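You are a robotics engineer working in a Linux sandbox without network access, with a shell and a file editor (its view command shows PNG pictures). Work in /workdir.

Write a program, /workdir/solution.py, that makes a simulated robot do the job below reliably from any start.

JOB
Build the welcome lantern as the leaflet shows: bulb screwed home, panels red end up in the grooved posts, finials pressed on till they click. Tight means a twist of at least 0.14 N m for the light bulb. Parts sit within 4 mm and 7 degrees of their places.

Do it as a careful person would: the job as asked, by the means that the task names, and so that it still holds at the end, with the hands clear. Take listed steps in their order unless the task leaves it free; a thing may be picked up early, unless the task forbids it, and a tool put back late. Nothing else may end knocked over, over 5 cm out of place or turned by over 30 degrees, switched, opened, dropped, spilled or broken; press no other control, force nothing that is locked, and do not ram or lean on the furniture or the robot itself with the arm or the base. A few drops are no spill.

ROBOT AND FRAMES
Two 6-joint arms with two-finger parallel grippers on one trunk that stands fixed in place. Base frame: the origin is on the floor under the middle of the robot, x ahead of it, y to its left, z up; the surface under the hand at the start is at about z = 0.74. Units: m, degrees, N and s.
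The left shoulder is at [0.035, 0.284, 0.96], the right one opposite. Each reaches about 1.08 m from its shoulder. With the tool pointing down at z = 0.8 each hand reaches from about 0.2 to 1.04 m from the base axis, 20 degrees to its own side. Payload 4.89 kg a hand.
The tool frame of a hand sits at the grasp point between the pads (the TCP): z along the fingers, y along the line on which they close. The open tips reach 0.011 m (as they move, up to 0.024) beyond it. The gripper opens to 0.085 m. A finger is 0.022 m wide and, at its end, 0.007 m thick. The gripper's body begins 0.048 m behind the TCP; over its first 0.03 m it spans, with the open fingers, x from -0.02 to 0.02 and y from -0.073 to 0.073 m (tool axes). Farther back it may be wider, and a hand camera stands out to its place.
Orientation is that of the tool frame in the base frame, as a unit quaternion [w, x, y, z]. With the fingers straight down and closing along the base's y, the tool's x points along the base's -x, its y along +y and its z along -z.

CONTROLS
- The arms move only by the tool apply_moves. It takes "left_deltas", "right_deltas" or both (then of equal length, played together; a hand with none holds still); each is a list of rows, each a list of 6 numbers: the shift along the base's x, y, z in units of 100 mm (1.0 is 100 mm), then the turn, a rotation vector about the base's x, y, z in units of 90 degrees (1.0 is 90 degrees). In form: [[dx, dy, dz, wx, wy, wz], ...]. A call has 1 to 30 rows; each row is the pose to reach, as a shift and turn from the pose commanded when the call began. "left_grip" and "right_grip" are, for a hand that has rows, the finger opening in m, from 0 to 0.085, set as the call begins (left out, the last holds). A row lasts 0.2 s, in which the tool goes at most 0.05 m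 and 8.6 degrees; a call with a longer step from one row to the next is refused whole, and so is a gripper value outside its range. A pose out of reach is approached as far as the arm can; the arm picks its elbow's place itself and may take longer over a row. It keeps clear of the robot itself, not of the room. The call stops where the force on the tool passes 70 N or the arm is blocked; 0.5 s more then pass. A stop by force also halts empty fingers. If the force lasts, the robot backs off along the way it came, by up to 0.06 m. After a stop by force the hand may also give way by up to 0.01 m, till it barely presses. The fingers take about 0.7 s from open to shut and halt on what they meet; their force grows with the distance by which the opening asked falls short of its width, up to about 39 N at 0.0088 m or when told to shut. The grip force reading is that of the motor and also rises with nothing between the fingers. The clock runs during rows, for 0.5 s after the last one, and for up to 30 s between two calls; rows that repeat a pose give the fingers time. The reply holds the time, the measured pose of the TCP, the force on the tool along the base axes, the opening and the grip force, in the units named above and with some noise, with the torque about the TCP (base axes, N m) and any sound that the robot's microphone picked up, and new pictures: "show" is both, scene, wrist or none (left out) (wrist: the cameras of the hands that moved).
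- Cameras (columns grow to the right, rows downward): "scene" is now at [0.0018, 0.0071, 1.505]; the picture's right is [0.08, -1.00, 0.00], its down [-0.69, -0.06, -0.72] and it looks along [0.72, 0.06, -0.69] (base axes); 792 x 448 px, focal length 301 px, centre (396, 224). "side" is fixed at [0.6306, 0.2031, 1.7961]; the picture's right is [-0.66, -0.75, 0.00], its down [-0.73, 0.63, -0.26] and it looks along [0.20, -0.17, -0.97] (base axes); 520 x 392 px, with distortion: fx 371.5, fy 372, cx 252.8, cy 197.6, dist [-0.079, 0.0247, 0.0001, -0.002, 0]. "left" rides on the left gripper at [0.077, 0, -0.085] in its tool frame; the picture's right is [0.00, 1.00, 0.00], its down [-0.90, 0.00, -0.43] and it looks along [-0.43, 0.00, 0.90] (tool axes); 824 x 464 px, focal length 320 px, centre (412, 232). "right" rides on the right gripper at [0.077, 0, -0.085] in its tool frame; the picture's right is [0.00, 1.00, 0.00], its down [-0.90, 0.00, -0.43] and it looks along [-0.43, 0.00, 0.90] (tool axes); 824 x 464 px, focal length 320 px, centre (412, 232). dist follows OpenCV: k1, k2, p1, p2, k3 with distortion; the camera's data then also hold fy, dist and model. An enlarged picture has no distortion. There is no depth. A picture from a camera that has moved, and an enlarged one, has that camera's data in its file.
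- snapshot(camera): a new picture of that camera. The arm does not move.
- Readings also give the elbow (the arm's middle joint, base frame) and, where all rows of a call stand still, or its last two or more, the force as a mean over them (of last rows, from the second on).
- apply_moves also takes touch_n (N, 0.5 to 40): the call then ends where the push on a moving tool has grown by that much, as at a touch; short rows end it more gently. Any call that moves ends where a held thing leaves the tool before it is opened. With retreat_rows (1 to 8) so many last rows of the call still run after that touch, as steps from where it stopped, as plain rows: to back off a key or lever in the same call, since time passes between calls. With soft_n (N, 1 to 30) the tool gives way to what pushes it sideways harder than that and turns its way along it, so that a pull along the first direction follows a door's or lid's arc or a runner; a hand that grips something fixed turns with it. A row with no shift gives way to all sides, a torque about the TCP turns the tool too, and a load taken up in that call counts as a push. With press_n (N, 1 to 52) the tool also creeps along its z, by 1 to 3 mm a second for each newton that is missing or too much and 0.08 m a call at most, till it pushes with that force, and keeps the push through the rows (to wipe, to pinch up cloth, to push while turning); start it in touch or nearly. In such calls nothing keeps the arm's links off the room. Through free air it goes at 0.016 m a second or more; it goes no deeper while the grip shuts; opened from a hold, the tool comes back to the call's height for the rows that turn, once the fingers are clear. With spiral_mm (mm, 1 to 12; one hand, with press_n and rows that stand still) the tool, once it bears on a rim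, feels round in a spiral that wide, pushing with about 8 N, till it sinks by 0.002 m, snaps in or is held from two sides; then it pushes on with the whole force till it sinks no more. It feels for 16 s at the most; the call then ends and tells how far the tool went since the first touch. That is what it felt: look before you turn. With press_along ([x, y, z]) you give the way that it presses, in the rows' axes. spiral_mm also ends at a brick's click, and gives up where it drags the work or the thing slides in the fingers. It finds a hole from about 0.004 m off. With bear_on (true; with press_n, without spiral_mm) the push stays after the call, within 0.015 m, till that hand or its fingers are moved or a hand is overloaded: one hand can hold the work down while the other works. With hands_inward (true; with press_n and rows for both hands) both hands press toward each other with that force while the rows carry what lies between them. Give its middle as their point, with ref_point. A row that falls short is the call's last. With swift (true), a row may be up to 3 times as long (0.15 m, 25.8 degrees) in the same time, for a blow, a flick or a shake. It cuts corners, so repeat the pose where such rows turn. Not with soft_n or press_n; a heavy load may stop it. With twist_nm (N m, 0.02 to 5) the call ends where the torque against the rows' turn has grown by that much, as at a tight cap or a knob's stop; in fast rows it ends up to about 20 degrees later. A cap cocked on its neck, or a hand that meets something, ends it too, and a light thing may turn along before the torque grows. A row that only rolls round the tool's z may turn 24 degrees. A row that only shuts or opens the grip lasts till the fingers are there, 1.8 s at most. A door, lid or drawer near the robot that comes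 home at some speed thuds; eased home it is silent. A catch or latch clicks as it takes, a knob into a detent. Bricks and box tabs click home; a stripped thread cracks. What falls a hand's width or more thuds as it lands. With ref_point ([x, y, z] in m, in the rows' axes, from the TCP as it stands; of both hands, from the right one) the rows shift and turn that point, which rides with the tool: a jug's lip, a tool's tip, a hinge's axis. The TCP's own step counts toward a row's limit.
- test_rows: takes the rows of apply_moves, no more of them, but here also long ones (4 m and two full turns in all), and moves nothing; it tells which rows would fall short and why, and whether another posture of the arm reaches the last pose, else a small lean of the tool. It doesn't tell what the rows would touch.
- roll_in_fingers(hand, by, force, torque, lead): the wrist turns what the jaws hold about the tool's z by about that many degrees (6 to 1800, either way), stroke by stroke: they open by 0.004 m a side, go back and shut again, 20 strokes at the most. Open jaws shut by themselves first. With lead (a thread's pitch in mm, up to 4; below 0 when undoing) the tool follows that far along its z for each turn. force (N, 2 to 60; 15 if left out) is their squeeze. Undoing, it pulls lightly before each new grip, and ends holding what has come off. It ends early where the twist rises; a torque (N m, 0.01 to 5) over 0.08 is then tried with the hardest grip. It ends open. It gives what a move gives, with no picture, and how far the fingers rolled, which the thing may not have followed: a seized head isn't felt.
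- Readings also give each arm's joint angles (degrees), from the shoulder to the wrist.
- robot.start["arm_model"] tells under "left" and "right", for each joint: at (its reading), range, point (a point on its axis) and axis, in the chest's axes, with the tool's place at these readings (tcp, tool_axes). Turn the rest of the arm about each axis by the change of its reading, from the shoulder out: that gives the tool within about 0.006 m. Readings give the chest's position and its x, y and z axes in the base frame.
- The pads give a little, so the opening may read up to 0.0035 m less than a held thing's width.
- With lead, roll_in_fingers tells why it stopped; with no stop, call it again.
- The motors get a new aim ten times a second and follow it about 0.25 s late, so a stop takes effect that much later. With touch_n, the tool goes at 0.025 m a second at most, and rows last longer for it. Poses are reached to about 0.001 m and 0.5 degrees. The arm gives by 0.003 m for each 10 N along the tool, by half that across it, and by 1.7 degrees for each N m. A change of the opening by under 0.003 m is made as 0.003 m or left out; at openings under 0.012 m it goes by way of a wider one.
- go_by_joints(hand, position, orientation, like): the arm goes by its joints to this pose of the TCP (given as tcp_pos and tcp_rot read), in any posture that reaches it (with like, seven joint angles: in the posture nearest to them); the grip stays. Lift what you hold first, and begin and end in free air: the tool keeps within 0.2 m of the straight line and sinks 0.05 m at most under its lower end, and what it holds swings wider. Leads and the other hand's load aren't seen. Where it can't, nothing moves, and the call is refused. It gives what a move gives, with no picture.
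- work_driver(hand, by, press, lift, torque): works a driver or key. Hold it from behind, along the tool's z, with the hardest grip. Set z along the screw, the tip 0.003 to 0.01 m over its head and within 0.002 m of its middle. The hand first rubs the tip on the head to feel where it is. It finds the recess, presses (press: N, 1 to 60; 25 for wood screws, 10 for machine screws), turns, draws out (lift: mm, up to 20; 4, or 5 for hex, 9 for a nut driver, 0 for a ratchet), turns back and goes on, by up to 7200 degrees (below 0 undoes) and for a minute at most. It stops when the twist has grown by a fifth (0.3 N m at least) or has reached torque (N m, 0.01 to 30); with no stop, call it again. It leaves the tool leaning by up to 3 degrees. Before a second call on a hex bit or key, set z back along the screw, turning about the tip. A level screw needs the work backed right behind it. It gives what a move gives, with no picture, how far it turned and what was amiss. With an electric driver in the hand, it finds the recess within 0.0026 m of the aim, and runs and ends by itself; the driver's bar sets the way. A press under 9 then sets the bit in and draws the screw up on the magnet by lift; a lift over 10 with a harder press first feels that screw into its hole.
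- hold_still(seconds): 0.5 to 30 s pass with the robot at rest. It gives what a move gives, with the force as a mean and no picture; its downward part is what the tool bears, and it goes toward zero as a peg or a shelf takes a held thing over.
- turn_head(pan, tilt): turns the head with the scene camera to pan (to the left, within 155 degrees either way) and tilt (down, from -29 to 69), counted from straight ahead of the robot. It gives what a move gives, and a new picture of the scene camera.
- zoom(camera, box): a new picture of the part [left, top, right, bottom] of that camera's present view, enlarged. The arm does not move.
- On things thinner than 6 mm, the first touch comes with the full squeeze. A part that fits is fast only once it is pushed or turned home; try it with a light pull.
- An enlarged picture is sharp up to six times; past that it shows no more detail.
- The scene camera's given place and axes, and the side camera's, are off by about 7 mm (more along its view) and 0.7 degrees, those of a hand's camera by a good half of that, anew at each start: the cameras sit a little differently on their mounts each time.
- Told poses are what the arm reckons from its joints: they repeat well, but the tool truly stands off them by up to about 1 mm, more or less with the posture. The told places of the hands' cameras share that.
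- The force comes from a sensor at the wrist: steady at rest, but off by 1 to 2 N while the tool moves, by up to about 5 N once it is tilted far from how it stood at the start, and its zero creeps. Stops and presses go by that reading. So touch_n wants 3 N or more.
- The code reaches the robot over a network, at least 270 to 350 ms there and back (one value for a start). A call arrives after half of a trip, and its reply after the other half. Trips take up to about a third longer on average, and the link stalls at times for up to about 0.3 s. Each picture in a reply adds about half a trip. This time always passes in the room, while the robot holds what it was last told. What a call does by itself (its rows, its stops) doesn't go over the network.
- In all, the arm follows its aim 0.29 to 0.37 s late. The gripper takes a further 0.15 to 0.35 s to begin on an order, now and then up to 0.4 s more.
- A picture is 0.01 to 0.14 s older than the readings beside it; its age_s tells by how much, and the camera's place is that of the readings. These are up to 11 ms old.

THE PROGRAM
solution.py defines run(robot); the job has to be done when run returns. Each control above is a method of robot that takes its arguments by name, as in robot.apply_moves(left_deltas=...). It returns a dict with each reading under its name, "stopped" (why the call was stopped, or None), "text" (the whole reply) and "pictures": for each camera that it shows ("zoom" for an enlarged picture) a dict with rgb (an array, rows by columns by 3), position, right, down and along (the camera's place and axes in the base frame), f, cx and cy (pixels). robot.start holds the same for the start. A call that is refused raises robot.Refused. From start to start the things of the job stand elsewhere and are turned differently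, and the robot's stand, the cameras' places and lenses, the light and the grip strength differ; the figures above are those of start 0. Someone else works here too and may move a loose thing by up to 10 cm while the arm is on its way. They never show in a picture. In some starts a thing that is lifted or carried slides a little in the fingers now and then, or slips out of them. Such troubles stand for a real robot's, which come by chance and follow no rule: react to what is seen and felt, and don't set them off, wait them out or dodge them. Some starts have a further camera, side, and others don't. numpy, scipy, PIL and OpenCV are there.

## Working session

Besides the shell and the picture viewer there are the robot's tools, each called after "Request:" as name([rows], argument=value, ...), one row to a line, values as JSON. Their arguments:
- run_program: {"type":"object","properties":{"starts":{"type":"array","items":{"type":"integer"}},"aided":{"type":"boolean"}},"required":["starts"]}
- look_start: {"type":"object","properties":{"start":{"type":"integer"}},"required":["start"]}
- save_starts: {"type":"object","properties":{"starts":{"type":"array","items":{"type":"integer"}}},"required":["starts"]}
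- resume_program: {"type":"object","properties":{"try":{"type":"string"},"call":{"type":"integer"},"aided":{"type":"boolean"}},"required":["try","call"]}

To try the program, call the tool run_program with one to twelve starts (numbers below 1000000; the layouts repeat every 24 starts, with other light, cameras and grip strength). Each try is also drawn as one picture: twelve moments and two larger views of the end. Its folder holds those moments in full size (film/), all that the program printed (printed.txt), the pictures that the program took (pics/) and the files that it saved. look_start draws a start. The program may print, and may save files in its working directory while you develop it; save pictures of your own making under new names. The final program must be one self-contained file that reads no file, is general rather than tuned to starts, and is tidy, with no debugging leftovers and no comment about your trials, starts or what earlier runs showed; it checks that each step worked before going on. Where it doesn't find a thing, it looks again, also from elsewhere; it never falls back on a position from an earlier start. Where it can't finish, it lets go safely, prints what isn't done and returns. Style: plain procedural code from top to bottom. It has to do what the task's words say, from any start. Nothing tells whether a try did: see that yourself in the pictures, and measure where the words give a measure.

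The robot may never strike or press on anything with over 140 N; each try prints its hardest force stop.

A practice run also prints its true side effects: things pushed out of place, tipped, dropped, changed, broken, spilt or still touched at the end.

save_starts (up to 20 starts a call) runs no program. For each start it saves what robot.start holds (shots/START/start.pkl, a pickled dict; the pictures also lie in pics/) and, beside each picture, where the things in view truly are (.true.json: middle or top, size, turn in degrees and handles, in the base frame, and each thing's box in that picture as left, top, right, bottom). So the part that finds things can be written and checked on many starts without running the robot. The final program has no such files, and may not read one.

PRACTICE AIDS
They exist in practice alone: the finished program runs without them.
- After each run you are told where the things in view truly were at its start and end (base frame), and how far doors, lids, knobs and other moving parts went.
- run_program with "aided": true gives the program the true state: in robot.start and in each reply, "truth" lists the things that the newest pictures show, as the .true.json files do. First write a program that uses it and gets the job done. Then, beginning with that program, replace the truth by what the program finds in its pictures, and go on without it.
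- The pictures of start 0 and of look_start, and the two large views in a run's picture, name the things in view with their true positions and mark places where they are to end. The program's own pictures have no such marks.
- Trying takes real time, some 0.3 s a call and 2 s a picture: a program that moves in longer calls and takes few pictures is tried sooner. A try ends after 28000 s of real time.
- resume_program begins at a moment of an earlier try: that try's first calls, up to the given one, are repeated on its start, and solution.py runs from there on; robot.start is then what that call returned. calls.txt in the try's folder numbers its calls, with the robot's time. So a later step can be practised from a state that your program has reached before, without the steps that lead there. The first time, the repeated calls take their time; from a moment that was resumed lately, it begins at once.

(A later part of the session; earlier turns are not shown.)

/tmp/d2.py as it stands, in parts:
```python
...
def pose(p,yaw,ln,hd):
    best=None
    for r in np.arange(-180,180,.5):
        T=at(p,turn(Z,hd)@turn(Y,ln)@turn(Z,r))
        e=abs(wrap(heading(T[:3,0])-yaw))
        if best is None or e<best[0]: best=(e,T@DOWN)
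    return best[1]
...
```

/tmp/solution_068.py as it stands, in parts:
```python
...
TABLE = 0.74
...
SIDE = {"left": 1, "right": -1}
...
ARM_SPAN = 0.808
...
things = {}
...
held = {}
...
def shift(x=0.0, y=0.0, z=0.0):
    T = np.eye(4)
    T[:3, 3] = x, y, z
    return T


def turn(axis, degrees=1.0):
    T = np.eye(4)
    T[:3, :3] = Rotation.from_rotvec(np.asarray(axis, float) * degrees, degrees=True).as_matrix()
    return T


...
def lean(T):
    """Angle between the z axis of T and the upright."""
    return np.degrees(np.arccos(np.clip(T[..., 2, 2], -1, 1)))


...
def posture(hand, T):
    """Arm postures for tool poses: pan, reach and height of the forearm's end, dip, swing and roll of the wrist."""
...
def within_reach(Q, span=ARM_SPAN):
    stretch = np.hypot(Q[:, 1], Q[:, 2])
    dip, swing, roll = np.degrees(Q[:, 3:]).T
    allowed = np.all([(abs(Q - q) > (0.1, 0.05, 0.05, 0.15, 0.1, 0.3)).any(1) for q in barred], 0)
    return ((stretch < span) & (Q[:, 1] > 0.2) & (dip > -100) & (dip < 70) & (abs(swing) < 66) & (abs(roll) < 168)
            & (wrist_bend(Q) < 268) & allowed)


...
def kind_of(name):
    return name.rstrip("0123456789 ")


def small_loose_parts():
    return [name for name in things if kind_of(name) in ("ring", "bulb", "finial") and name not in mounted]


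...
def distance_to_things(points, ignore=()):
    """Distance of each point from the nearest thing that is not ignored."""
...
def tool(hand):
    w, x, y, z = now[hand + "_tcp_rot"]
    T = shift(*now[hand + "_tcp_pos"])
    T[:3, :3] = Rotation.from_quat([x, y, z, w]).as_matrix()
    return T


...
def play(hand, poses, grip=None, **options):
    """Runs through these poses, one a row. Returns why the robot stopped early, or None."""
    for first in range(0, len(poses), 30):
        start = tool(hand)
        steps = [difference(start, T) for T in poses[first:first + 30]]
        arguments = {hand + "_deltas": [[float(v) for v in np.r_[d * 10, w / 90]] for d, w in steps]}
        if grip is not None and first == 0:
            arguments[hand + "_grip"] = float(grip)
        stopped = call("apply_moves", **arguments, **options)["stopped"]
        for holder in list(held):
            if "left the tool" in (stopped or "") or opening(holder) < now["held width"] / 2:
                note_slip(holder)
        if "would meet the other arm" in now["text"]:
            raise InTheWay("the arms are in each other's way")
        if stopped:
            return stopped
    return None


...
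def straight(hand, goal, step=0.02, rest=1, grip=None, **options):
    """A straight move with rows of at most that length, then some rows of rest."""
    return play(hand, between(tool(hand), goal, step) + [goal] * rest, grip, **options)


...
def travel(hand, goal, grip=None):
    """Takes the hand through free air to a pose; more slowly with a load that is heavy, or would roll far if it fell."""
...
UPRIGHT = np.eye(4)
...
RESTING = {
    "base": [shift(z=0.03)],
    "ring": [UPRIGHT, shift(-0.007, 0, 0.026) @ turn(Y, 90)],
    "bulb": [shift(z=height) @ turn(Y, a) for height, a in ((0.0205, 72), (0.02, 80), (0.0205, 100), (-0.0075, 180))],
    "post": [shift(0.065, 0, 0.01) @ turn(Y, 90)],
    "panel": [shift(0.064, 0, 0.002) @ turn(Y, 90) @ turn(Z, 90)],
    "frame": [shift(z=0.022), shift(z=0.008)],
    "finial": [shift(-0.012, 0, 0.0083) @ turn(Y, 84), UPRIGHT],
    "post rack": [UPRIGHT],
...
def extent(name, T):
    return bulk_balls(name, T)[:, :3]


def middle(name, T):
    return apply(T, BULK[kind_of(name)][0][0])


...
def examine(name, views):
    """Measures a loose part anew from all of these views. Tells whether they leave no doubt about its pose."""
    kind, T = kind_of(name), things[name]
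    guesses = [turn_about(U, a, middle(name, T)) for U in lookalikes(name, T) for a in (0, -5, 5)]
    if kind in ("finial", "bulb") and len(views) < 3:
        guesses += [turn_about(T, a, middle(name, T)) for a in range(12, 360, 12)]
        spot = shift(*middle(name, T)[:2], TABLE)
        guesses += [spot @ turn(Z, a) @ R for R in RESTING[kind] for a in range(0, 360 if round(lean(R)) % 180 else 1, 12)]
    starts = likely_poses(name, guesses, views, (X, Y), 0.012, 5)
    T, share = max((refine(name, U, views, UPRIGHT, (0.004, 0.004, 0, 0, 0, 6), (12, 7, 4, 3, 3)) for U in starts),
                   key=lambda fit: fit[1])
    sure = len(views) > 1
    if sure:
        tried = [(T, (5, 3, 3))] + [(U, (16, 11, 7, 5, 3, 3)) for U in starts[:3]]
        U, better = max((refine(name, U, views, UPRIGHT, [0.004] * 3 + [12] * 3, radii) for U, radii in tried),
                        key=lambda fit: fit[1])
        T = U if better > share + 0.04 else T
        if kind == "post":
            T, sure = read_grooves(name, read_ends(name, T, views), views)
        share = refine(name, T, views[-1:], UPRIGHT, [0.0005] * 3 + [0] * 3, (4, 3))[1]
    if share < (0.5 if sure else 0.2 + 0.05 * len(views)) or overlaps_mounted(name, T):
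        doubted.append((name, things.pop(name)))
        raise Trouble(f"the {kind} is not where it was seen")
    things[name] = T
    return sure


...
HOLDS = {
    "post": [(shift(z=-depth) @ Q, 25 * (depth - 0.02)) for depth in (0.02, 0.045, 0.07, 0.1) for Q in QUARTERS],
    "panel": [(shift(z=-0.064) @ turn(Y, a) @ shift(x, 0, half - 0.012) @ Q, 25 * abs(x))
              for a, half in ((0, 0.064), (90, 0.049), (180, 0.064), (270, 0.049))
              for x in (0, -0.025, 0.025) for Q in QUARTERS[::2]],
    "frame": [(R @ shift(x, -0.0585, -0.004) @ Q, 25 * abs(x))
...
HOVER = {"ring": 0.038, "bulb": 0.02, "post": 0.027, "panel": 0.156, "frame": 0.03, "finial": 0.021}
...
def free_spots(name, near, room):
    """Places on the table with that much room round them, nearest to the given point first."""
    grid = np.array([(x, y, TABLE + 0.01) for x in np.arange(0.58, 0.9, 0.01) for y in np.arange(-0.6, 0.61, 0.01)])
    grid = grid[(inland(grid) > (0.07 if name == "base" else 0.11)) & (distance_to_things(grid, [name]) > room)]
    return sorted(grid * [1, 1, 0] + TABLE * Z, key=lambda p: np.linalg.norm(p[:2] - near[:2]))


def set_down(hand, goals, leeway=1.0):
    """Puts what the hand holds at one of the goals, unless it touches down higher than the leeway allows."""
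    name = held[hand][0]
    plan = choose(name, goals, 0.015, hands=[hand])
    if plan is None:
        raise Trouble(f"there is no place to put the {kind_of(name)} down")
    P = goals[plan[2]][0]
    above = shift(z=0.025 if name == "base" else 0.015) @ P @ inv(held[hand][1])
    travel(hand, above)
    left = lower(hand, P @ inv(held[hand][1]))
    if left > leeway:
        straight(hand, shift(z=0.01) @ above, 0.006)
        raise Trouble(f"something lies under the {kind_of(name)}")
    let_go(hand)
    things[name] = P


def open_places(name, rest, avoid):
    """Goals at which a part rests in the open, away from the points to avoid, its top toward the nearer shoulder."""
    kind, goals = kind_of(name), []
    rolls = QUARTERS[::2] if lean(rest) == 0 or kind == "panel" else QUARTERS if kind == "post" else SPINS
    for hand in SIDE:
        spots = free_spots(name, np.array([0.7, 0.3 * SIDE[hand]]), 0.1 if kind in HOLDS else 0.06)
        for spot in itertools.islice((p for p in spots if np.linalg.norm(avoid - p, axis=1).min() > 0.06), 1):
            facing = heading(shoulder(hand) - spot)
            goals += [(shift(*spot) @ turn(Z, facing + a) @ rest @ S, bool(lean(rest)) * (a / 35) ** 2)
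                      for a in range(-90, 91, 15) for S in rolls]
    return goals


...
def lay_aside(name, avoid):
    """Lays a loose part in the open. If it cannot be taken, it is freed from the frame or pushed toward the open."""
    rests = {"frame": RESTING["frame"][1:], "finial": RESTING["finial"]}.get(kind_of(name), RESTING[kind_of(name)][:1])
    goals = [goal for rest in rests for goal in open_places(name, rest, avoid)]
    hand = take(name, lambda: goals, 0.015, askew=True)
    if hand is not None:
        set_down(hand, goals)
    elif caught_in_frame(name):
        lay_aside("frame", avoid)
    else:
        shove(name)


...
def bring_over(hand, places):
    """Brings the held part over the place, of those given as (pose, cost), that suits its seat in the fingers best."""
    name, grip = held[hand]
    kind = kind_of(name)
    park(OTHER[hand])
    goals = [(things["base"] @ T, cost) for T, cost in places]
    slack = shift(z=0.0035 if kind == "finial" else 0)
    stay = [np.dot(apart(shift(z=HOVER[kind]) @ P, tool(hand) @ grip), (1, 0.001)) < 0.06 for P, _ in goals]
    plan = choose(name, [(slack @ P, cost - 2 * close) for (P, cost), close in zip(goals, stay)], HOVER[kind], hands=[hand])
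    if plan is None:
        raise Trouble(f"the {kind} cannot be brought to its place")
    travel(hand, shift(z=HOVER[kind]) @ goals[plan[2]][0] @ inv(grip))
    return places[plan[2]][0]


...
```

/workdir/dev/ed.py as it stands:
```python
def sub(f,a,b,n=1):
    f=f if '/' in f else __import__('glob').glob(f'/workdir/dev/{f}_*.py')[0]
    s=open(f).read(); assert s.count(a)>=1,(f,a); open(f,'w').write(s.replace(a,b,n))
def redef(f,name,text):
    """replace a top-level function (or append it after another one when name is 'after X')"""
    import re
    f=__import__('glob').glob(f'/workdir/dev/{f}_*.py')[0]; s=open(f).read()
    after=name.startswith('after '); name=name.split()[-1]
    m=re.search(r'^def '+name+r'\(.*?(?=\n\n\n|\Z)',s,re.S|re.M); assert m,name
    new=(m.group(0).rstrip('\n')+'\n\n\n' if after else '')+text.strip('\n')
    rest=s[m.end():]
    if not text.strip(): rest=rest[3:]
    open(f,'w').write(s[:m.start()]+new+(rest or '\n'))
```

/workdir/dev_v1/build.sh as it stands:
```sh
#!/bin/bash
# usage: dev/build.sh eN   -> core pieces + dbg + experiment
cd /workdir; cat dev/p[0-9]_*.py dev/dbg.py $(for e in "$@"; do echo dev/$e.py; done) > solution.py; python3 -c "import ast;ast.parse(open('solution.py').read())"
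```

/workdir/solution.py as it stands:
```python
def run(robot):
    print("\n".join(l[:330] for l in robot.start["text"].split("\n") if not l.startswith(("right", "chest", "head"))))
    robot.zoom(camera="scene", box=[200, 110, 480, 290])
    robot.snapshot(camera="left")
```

```bash
cd /workdir && cp /tmp/solution_068.py solution.py && python3 - <<'E'
exec(open('/workdir/dev/ed.py').read())
redef('p5','after let_go','''
def carry(hand, goal):
    """Takes a held part to a pose. A long one may have slid down in the fingers, so it comes down by feel."""
    if kind_of(held[hand][0]) not in ("post", "panel"):
        return travel(hand, goal)
    higher = [shift(z=z) @ goal for z in (0.025, 0.018, 0.01)]
    travel(hand, next((T for T in higher if within_reach(posture(hand, T), ARM_SPAN + 0.003)[0]), goal))
    if straight(hand, goal, 0.005, rest=2, touch_n=5):
        straight(hand, shift(z=0.012) @ tool(hand), 0.005, rest=2)
''')
sub('p5','''    travel(hand, above)
    left = lower''','''    carry(hand, above)
    left = lower''')
sub('p5','''    travel(hand, shift(z=HOVER[kind]) @ goals''','''    carry(hand, shift(z=HOVER[kind]) @ goals''')
sub('p5','''    for hand in SIDE:
        spots = free_spots(name, np.array([0.7, 0.3 * SIDE[hand]]), 0.1 if kind in HOLDS else 0.06)
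''','''    # What stands tall may topple, so it is kept farther from the table's edge.
    ahead = 0.79 if extent(name, rest)[:, 2].max() > 0.1 else 0.7
    for hand in SIDE:
        spots = free_spots(name, np.array([ahead, 0.3 * SIDE[hand]]), 0.1 if kind in HOLDS else 0.06)
''')
sub('p5','''"finial": RESTING["finial"]}''','''"finial": RESTING["finial"][:2]}''')
sub('p3','''    "finial": [shift(-0.012, 0, 0.0083) @ turn(Y, 84), UPRIGHT],''','''    "finial": [shift(-0.012, 0, 0.0083) @ turn(Y, 84), UPRIGHT, shift(-0.0074, 0, 0.021) @ turn(Y, 142)],''')
redef('p3','after overlaps_mounted','''
def ground_under(name):
    """The point on the table, or on top of a large thing, under the middle of a part."""
    above = middle(name, things[name]) + 0.015 * Z
    plumb = np.linspace(above, (*above[:2], TABLE), 200)
    solid = distance_to_things(plumb, small_loose_parts()) <= 0
    return plumb[solid.argmax() if solid.any() else -1]
''')
sub('p3','''        spot = shift(*middle(name, T)[:2], TABLE)
        guesses += [spot @ turn(Z, a) @ R for R in RESTING[kind] for a in range(0, 360 if round(lean(R)) % 180 else 1, 12)]
''','''        x, y, ground = ground_under(name)
        guesses += [shift(x, y, z) @ turn(Z, a) @ R for z in {TABLE, ground} for R in RESTING[kind]
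                    for a in range(0, 360 if round(lean(R)) % 180 else 1, 12)]
''')
E
grep -n "def likely_poses" -A32 dev/p2_vision.py; grep -n "def view_of" -A22 dev/p2_vision.py;  grep -n "def take_picture" -A22 dev/p2_vision.py; grep -n "def scenery" -A10 dev/p2_vision.py; grep -n "def place_base" -A10 dev/p*.py; grep -n "zoom\|snapshot" runs/069_start269/calls.txt | sed -n '1,20p' | cut -d: -f1 | tr '\n' ' '; awk 'NR>=700 && NR<=730' runs/069_start269/calls.txt | tr '\n' ';' | sed 's/apply_moves/m/g; s/ s / /g'
```

```text
331:def likely_poses(name, guesses, views, plane, span, count):
332-    """The first of the guessed poses as it is, and those that match the pictures best when slid."""
333-    matches = sorted((slide_to_match(name, T, views, np.array(plane), span) for T in guesses), key=lambda m: -m[1])
334-    return [guesses[0]] + [T for T, _ in matches[:count]]
335-
336-
337-def best_fit(name, guesses, views, axes, spread, plane, span, count=3):
338-    """Of several guessed poses, the one that fits the pictures best, refined; and how well it fits."""
339-    starts = likely_poses(name, guesses, views, plane, span, count)
340-    return max((refine(name, T, views, axes, spread) for T in starts), key=lambda fit: fit[1])
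105:def view_of(hand, picture):
106-    """A picture together with its camera."""
107-    told = shift(*picture["position"])
108-    told[:3, :3] = Rotation.from_matrix(np.array([picture["right"], picture["down"], picture["along"]]).T).as_matrix()
109-    rgb = np.asarray(picture["rgb"], np.uint8)
110-    return dict(camera_at(hand, tool(hand), opening(hand)), told=told, pose=told @ mount_error[hand], f=picture["f"],
111-                centre=np.array([picture["cx"], picture["cy"]], float), size=np.array(rgb.shape[1::-1]),
112-                rgb=rgb, tone=np.sqrt(cv2.GaussianBlur(rgb.astype(np.float32), (0, 0), 0.8)))
113-
114-
115-def project(view, points):
116-    local = (points - view["pose"][:3, 3]) @ view["pose"][:3, :3]
117-    return view["centre"] + view["f"] * local[..., :2] / np.maximum(local[..., 2:], 0.01)
118-
119-
120-def onto_level(view, pixels, z):
121-    """Where the rays through these pixels meet the level z."""
122-    pixels = np.asarray(pixels, float)
123-    rays = np.concatenate([(pixels - view["centre"]) / view["f"], np.ones(pixels.shape[:-1] + (1,))], -1)
124-    rays = rays @ view["pose"][:3, :3].T
125-    return view["pose"][:3, 3] + rays * (z - view["pose"][2, 3]) / np.minimum(rays[..., 2:], -0.05)
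126-
127-
128:def take_picture(hand, points=None, margin=0.012):
129-    """A picture of the hand's camera: whole, or enlarged to these points and a margin round them."""
130-    if points is None:
131-        return view_of(hand, call("snapshot", camera=hand)["pictures"][hand])
132-    camera = camera_at(hand, tool(hand))
133-    size, margin = camera["size"], max(margin, 0.052 - np.ptp(points, axis=0).max() / 2)
134-    pixels = project(camera, np.vstack([points + margin * d for d in np.vstack([np.eye(3), -np.eye(3)])]))
135-    low, high = np.clip(pixels.min(0), 0, size), np.clip(pixels.max(0), 0, size)
136-    half = size / 2 * np.clip(((high - low) / size).max(), 1 / 5, 0.98)
137-    centre = np.clip((low + high) / 2, half, size - half)
138-    box = [float(v) for v in np.r_[centre - half, centre + half]]
139-    return view_of(hand, call("zoom", camera=hand, box=box)["pictures"]["zoom"])
140-
141-
142-def sample(image, pixels, border=cv2.BORDER_REPLICATE):
143-    pixels = (np.clip(pixels, -100, 2000) - 0.5).astype(np.float32)
144-    return cv2.remap(image, pixels, None, cv2.INTER_LINEAR, borderMode=border)
145-
146-
147-def behind_robot(view, points):
148-    eye = view["pose"][:3, 3]
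149-    centres = view["robot"][:, :3] - eye
150-    along = unit(points - eye) @ centres.T
90:def scenery():
91-    """The things that may hide others. Mounted parts count as one with the base."""
92-    loose = {name: T for name, T in things.items() if name not in mounted}
93-    return dict(loose, **{name: tool(hand) @ grip for hand, (name, grip) in held.items()})
94-
95-
96-def camera_at(hand, T, width=0.085):
97-    """The hand's camera with the tool at T, and all that may get in its way."""
98-    own = gripper_balls(width)[:-7]
99-    other = arm_balls(OTHER[hand], tool(OTHER[hand]), opening(OTHER[hand]))
100-    return {"hand": hand, "tool": T, "told": T @ HAND_CAMERA, "pose": T @ HAND_CAMERA @ mount_error[hand],
dev/p2_vision.py:72:def place_base(B):
dev/p2_vision.py-73-    """Notes where the base stands. Its shape takes in what is mounted: all faces, and edges of posts and frame."""
dev/p2_vision.py-74-    things["base"] = now["base was"] = B
dev/p2_vision.py-75-    things.update({name: B @ T for name, (_, T) in mounted.items()})
dev/p2_vision.py-76-    parts = [(kind_of(name), SHAPES[kind_of(name)], T) for name, (_, T) in mounted.items()]
dev/p2_vision.py-77-    edges = [np.concatenate([apply(T, part["edges"][:, :2]), part["edges"][:, 2:] @ T[:3, :3].T], 1)
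dev/p2_vision.py-78-             for kind, part, T in parts if kind in ("post", "frame")]
dev/p2_vision.py-79-    SHAPES["base"] = {"faces": np.vstack([BARE_BASE["faces"]] + [apply(T, part["faces"]) for _, part, T in parts]),
dev/p2_vision.py-80-                      "normals": np.vstack([BARE_BASE["normals"]] + [part["normals"] @ T[:3, :3].T for _, part, T in parts]),
dev/p2_vision.py-81-                      "edges": np.vstack([BARE_BASE["edges"]] + edges)}
dev/p2_vision.py-82-
3 5 7 10 12 14 17 19 22 24 26 28 31 33 36 38 40 43 45 47 700 1947.9 snapshot;701 1953.3 m;702 1968.6 m;703 1968.9 zoom;704 1975.4 m;705 1975.7 zoom;706 1982.0 m;707 1982.3 zoom;708 1988.3 m;709 1988.6 zoom;710 1995.6 m;711 1999.1 m;712 1999.4 snapshot;713 2005.4 m;714 2005.7 snapshot;715 2011.8 m;716 2012.1 snapshot;717 2017.5 m;718 2021.1 m;719 2021.4 snapshot;720 2027.4 m;721 2027.8 snapshot;722 2033.8 m;723 2034.1 snapshot;724 2039.1 m;725 2049.9 m;726 2050.2 zoom;727 2056.7 m;728 2057.0 zoom;729 2063.5 m;730 2067.1 m;
```

```bash
cd /workdir && ls && wc -l dev/p*.py solution.py && cmp solution.py /tmp/solution_068.py && diff -r /tmp/dev_bak12 dev -x '*.pyc' -x __pycache__ -x '*.pkl' | head -200
```

```text
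dev
dev_v1
pics
runs
shots
solution.py
start0
tools.py
   508 dev/p1_core.py
   340 dev/p2_vision.py
   307 dev/p3_looking.py
   365 dev/p4_finding.py
   409 dev/p5_handling.py
   234 dev/p6_fallen.py
   239 dev/p7_job.py
    16 dev/pv.py
  2342 solution.py
  4760 total
diff -r -x '*.pyc' -x __pycache__ -x '*.pkl' /tmp/dev_bak12/p3_looking.py dev/p3_looking.py
15c15
<     "finial": [shift(-0.012, 0, 0.0083) @ turn(Y, 84), UPRIGHT],
---
>     "finial": [shift(-0.012, 0, 0.0083) @ turn(Y, 84), UPRIGHT, shift(-0.0074, 0, 0.021) @ turn(Y, 142)],
174a175,182
> def ground_under(name):
>     """The point on the table, or on top of a large thing, under the middle of a part."""
>     above = middle(name, things[name]) + 0.015 * Z
>     plumb = np.linspace(above, (*above[:2], TABLE), 200)
>     solid = distance_to_things(plumb, small_loose_parts()) <= 0
>     return plumb[solid.argmax() if solid.any() else -1]
> 
> 
181,182c189,191
<         spot = shift(*middle(name, T)[:2], TABLE)
<         guesses += [spot @ turn(Z, a) @ R for R in RESTING[kind] for a in range(0, 360 if round(lean(R)) % 180 else 1, 12)]
---
>         x, y, ground = ground_under(name)
>         guesses += [shift(x, y, z) @ turn(Z, a) @ R for z in {TABLE, ground} for R in RESTING[kind]
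>                     for a in range(0, 360 if round(lean(R)) % 180 else 1, 12)]
diff -r -x '*.pyc' -x __pycache__ -x '*.pkl' /tmp/dev_bak12/p5_handling.py dev/p5_handling.py
206a207,216
> def carry(hand, goal):
>     """Takes a held part to a pose. A long one may have slid down in the fingers, so it comes down by feel."""
>     if kind_of(held[hand][0]) not in ("post", "panel"):
>         return travel(hand, goal)
>     higher = [shift(z=z) @ goal for z in (0.025, 0.018, 0.01)]
>     travel(hand, next((T for T in higher if within_reach(posture(hand, T), ARM_SPAN + 0.003)[0]), goal))
>     if straight(hand, goal, 0.005, rest=2, touch_n=5):
>         straight(hand, shift(z=0.012) @ tool(hand), 0.005, rest=2)
> 
> 
231c241
<     travel(hand, above)
---
>     carry(hand, above)
244a255,256
>     # What stands tall may topple, so it is kept farther from the table's edge.
>     ahead = 0.79 if extent(name, rest)[:, 2].max() > 0.1 else 0.7
246c258
<         spots = free_spots(name, np.array([0.7, 0.3 * SIDE[hand]]), 0.1 if kind in HOLDS else 0.06)
---
>         spots = free_spots(name, np.array([ahead, 0.3 * SIDE[hand]]), 0.1 if kind in HOLDS else 0.06)
264c276
<     rests = {"frame": RESTING["frame"][1:], "finial": RESTING["finial"]}.get(kind_of(name), RESTING[kind_of(name)][:1])
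---
>     rests = {"frame": RESTING["frame"][1:], "finial": RESTING["finial"][:2]}.get(kind_of(name), RESTING[kind_of(name)][:1])
303c315
<     travel(hand, shift(z=HOVER[kind]) @ goals[plan[2]][0] @ inv(grip))
---
>     carry(hand, shift(z=HOVER[kind]) @ goals[plan[2]][0] @ inv(grip))
```

```bash
cd /workdir && cat dev/off.py && cat dev/build.sh && cat dev/par.sh && cat dev/ends.py
```

```text
import sys, json, glob, os; sys.path.insert(0,'/workdir')
from tools import montage
for _f in sorted(glob.glob('/workdir/dev/p[0-9]_*.py'))+['/workdir/dev/dbg.py']:
    exec(compile(open(_f).read(), _f, 'exec'))
def settool(hand, T, width=.085):
    q = Rotation.from_matrix(T[:3,:3]).as_quat(); now[hand+'_tcp_pos']=T[:3,3]; now[hand+'_tcp_rot']=[q[3],*q[:3]]; now[hand+'_width']=width
now['table']=shift(0.45,0,TABLE)
for _h in SIDE: settool(_h, parked(_h))
def fake(hand, p, width=0.085):
    axes = np.array([p["right"], p["down"], p["along"]], float).T
    C = shift(*p['position']); C[:3,:3]=Rotation.from_matrix(axes).as_matrix()
    T = C @ inv(HAND_CAMERA); q = Rotation.from_matrix(T[:3,:3]).as_quat()
    now[hand+'_tcp_pos']=T[:3,3]; now[hand+'_tcp_rot']=[q[3],*q[:3]]; now[hand+'_width']=width
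    return view_of(hand, p)
def loadpng(hand, f, width=0.085):
    p=json.load(open(f[:-4]+'.json')); p['rgb']=cv2.imread(f)[...,::-1].copy(); return fake(hand,p,width)
def loadpkl(hand, f, width=0.085):
    p=pickle.load(open(f,'rb'))
    if p['rgb'].ndim<3: p['rgb']=cv2.imdecode(p['rgb'],1)
    v=fake(hand,p,p.get('opening',width)); v['truth']=p.get('truth'); return v
def loadview(f):
    v=pickle.load(open(f,'rb')); rgb=cv2.imdecode(v['jpg'],1).astype(np.float32)
    v['rgb']=rgb; v['tone']=np.sqrt(cv2.GaussianBlur(rgb,(0,0),0.8)); return v

def log(*a): print(*a)
def survey_data(s, run='017'):
    vs=[loadview(f) for f in sorted(glob.glob(f'/workdir/runs/{run}_start{s}/v*survey.pkl'))][:6]
    seen=[]
    for t in sum((v['truth'] for v in vs), []):
        if not any(q['name']==t['name'] and np.linalg.norm(np.subtract(q['centre'],t['centre']))<.01 for q in seen): seen.append(t)
    return vs, seen
def plan_picture(extra=(), out='/tmp/plan.png'):
    im=np.full((520,1000,3),255,np.uint8); px=lambda P:(np.c_[500-P[:,1]*800,520-(P[:,0]-.5)*800]).astype(np.int32)
    cv2.polylines(im,[px(apply(now['table'],[(0,-1,0),(0,1,0)]))],False,(0,0,0),1)
    for n,T in list(things.items())+list(extra):
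        for m,h in BULK[kind_of(n)]:
            P=apply(T,lattice(*[(a-b,a+b) for a,b in zip(m,h)])); cv2.polylines(im,[cv2.convexHull(px(P))],True,(200,0,0) if n in things and T is things[n] else (0,0,255),1)
    cv2.imwrite(out,im); return im
#!/bin/bash
# usage: dev/build.sh [eN ...]  -> pieces + dbg + experiments;  dev/build.sh final -> pieces without the lines marked #D
cd /workdir
if [ "$1" = final ]; then cat dev/p[0-9]_*.py | grep -v '#D$' > solution.py
else cat dev/p[0-9]_*.py dev/dbg.py $(for e in "$@"; do echo dev/$e.py; done) > solution.py; fi
python3 -c "import ast;ast.parse(open('solution.py').read())"
#!/bin/bash
# usage: dev/par.sh script.py args...  (splits args over two processes)
s=$1; shift; a=(); b=(); i=0
for x in "$@"; do if (( i % 2 )); then b+=($x); else a+=($x); fi; i=$((i+1)); done
export OMP_NUM_THREADS=1
python3 $s "${a[@]}" > /tmp/a.txt 2>&1 & python3 $s "${b[@]}" > /tmp/b.txt 2>&1; wait; cat /tmp/a.txt /tmp/b.txt
import cv2, numpy as np, glob, sys
ims=[]
for d in sorted(glob.glob('/workdir/runs/%s_start*'%sys.argv[1])):
    im=cv2.imread(sorted(glob.glob(d+'/film/*.png'))[-1]); h,w=im.shape[:2]
    b,g,r=im.astype(int).transpose(2,0,1)
    m=((b>g+35)&(b>r+35)&(g<80)).astype(np.float32); m[:int(.4*h)]=0; m[:,:int(.3*w)]=0; m[:,int(.7*w):]=0
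    y,x=np.unravel_index(cv2.GaussianBlur(m,(0,0),12).argmax(),m.shape); s=h//8
    c=cv2.resize(im[y-s-s//4:y+s-s//4,x-s:x+s],(260,260),interpolation=cv2.INTER_CUBIC)
    cv2.putText(c,d.split('start')[-1],(4,18),0,.6,(0,0,0),2); ims.append(c)
cv2.imwrite('/tmp/m.png',np.vstack([np.hstack(ims[:6]),np.hstack(ims[6:])]))
```

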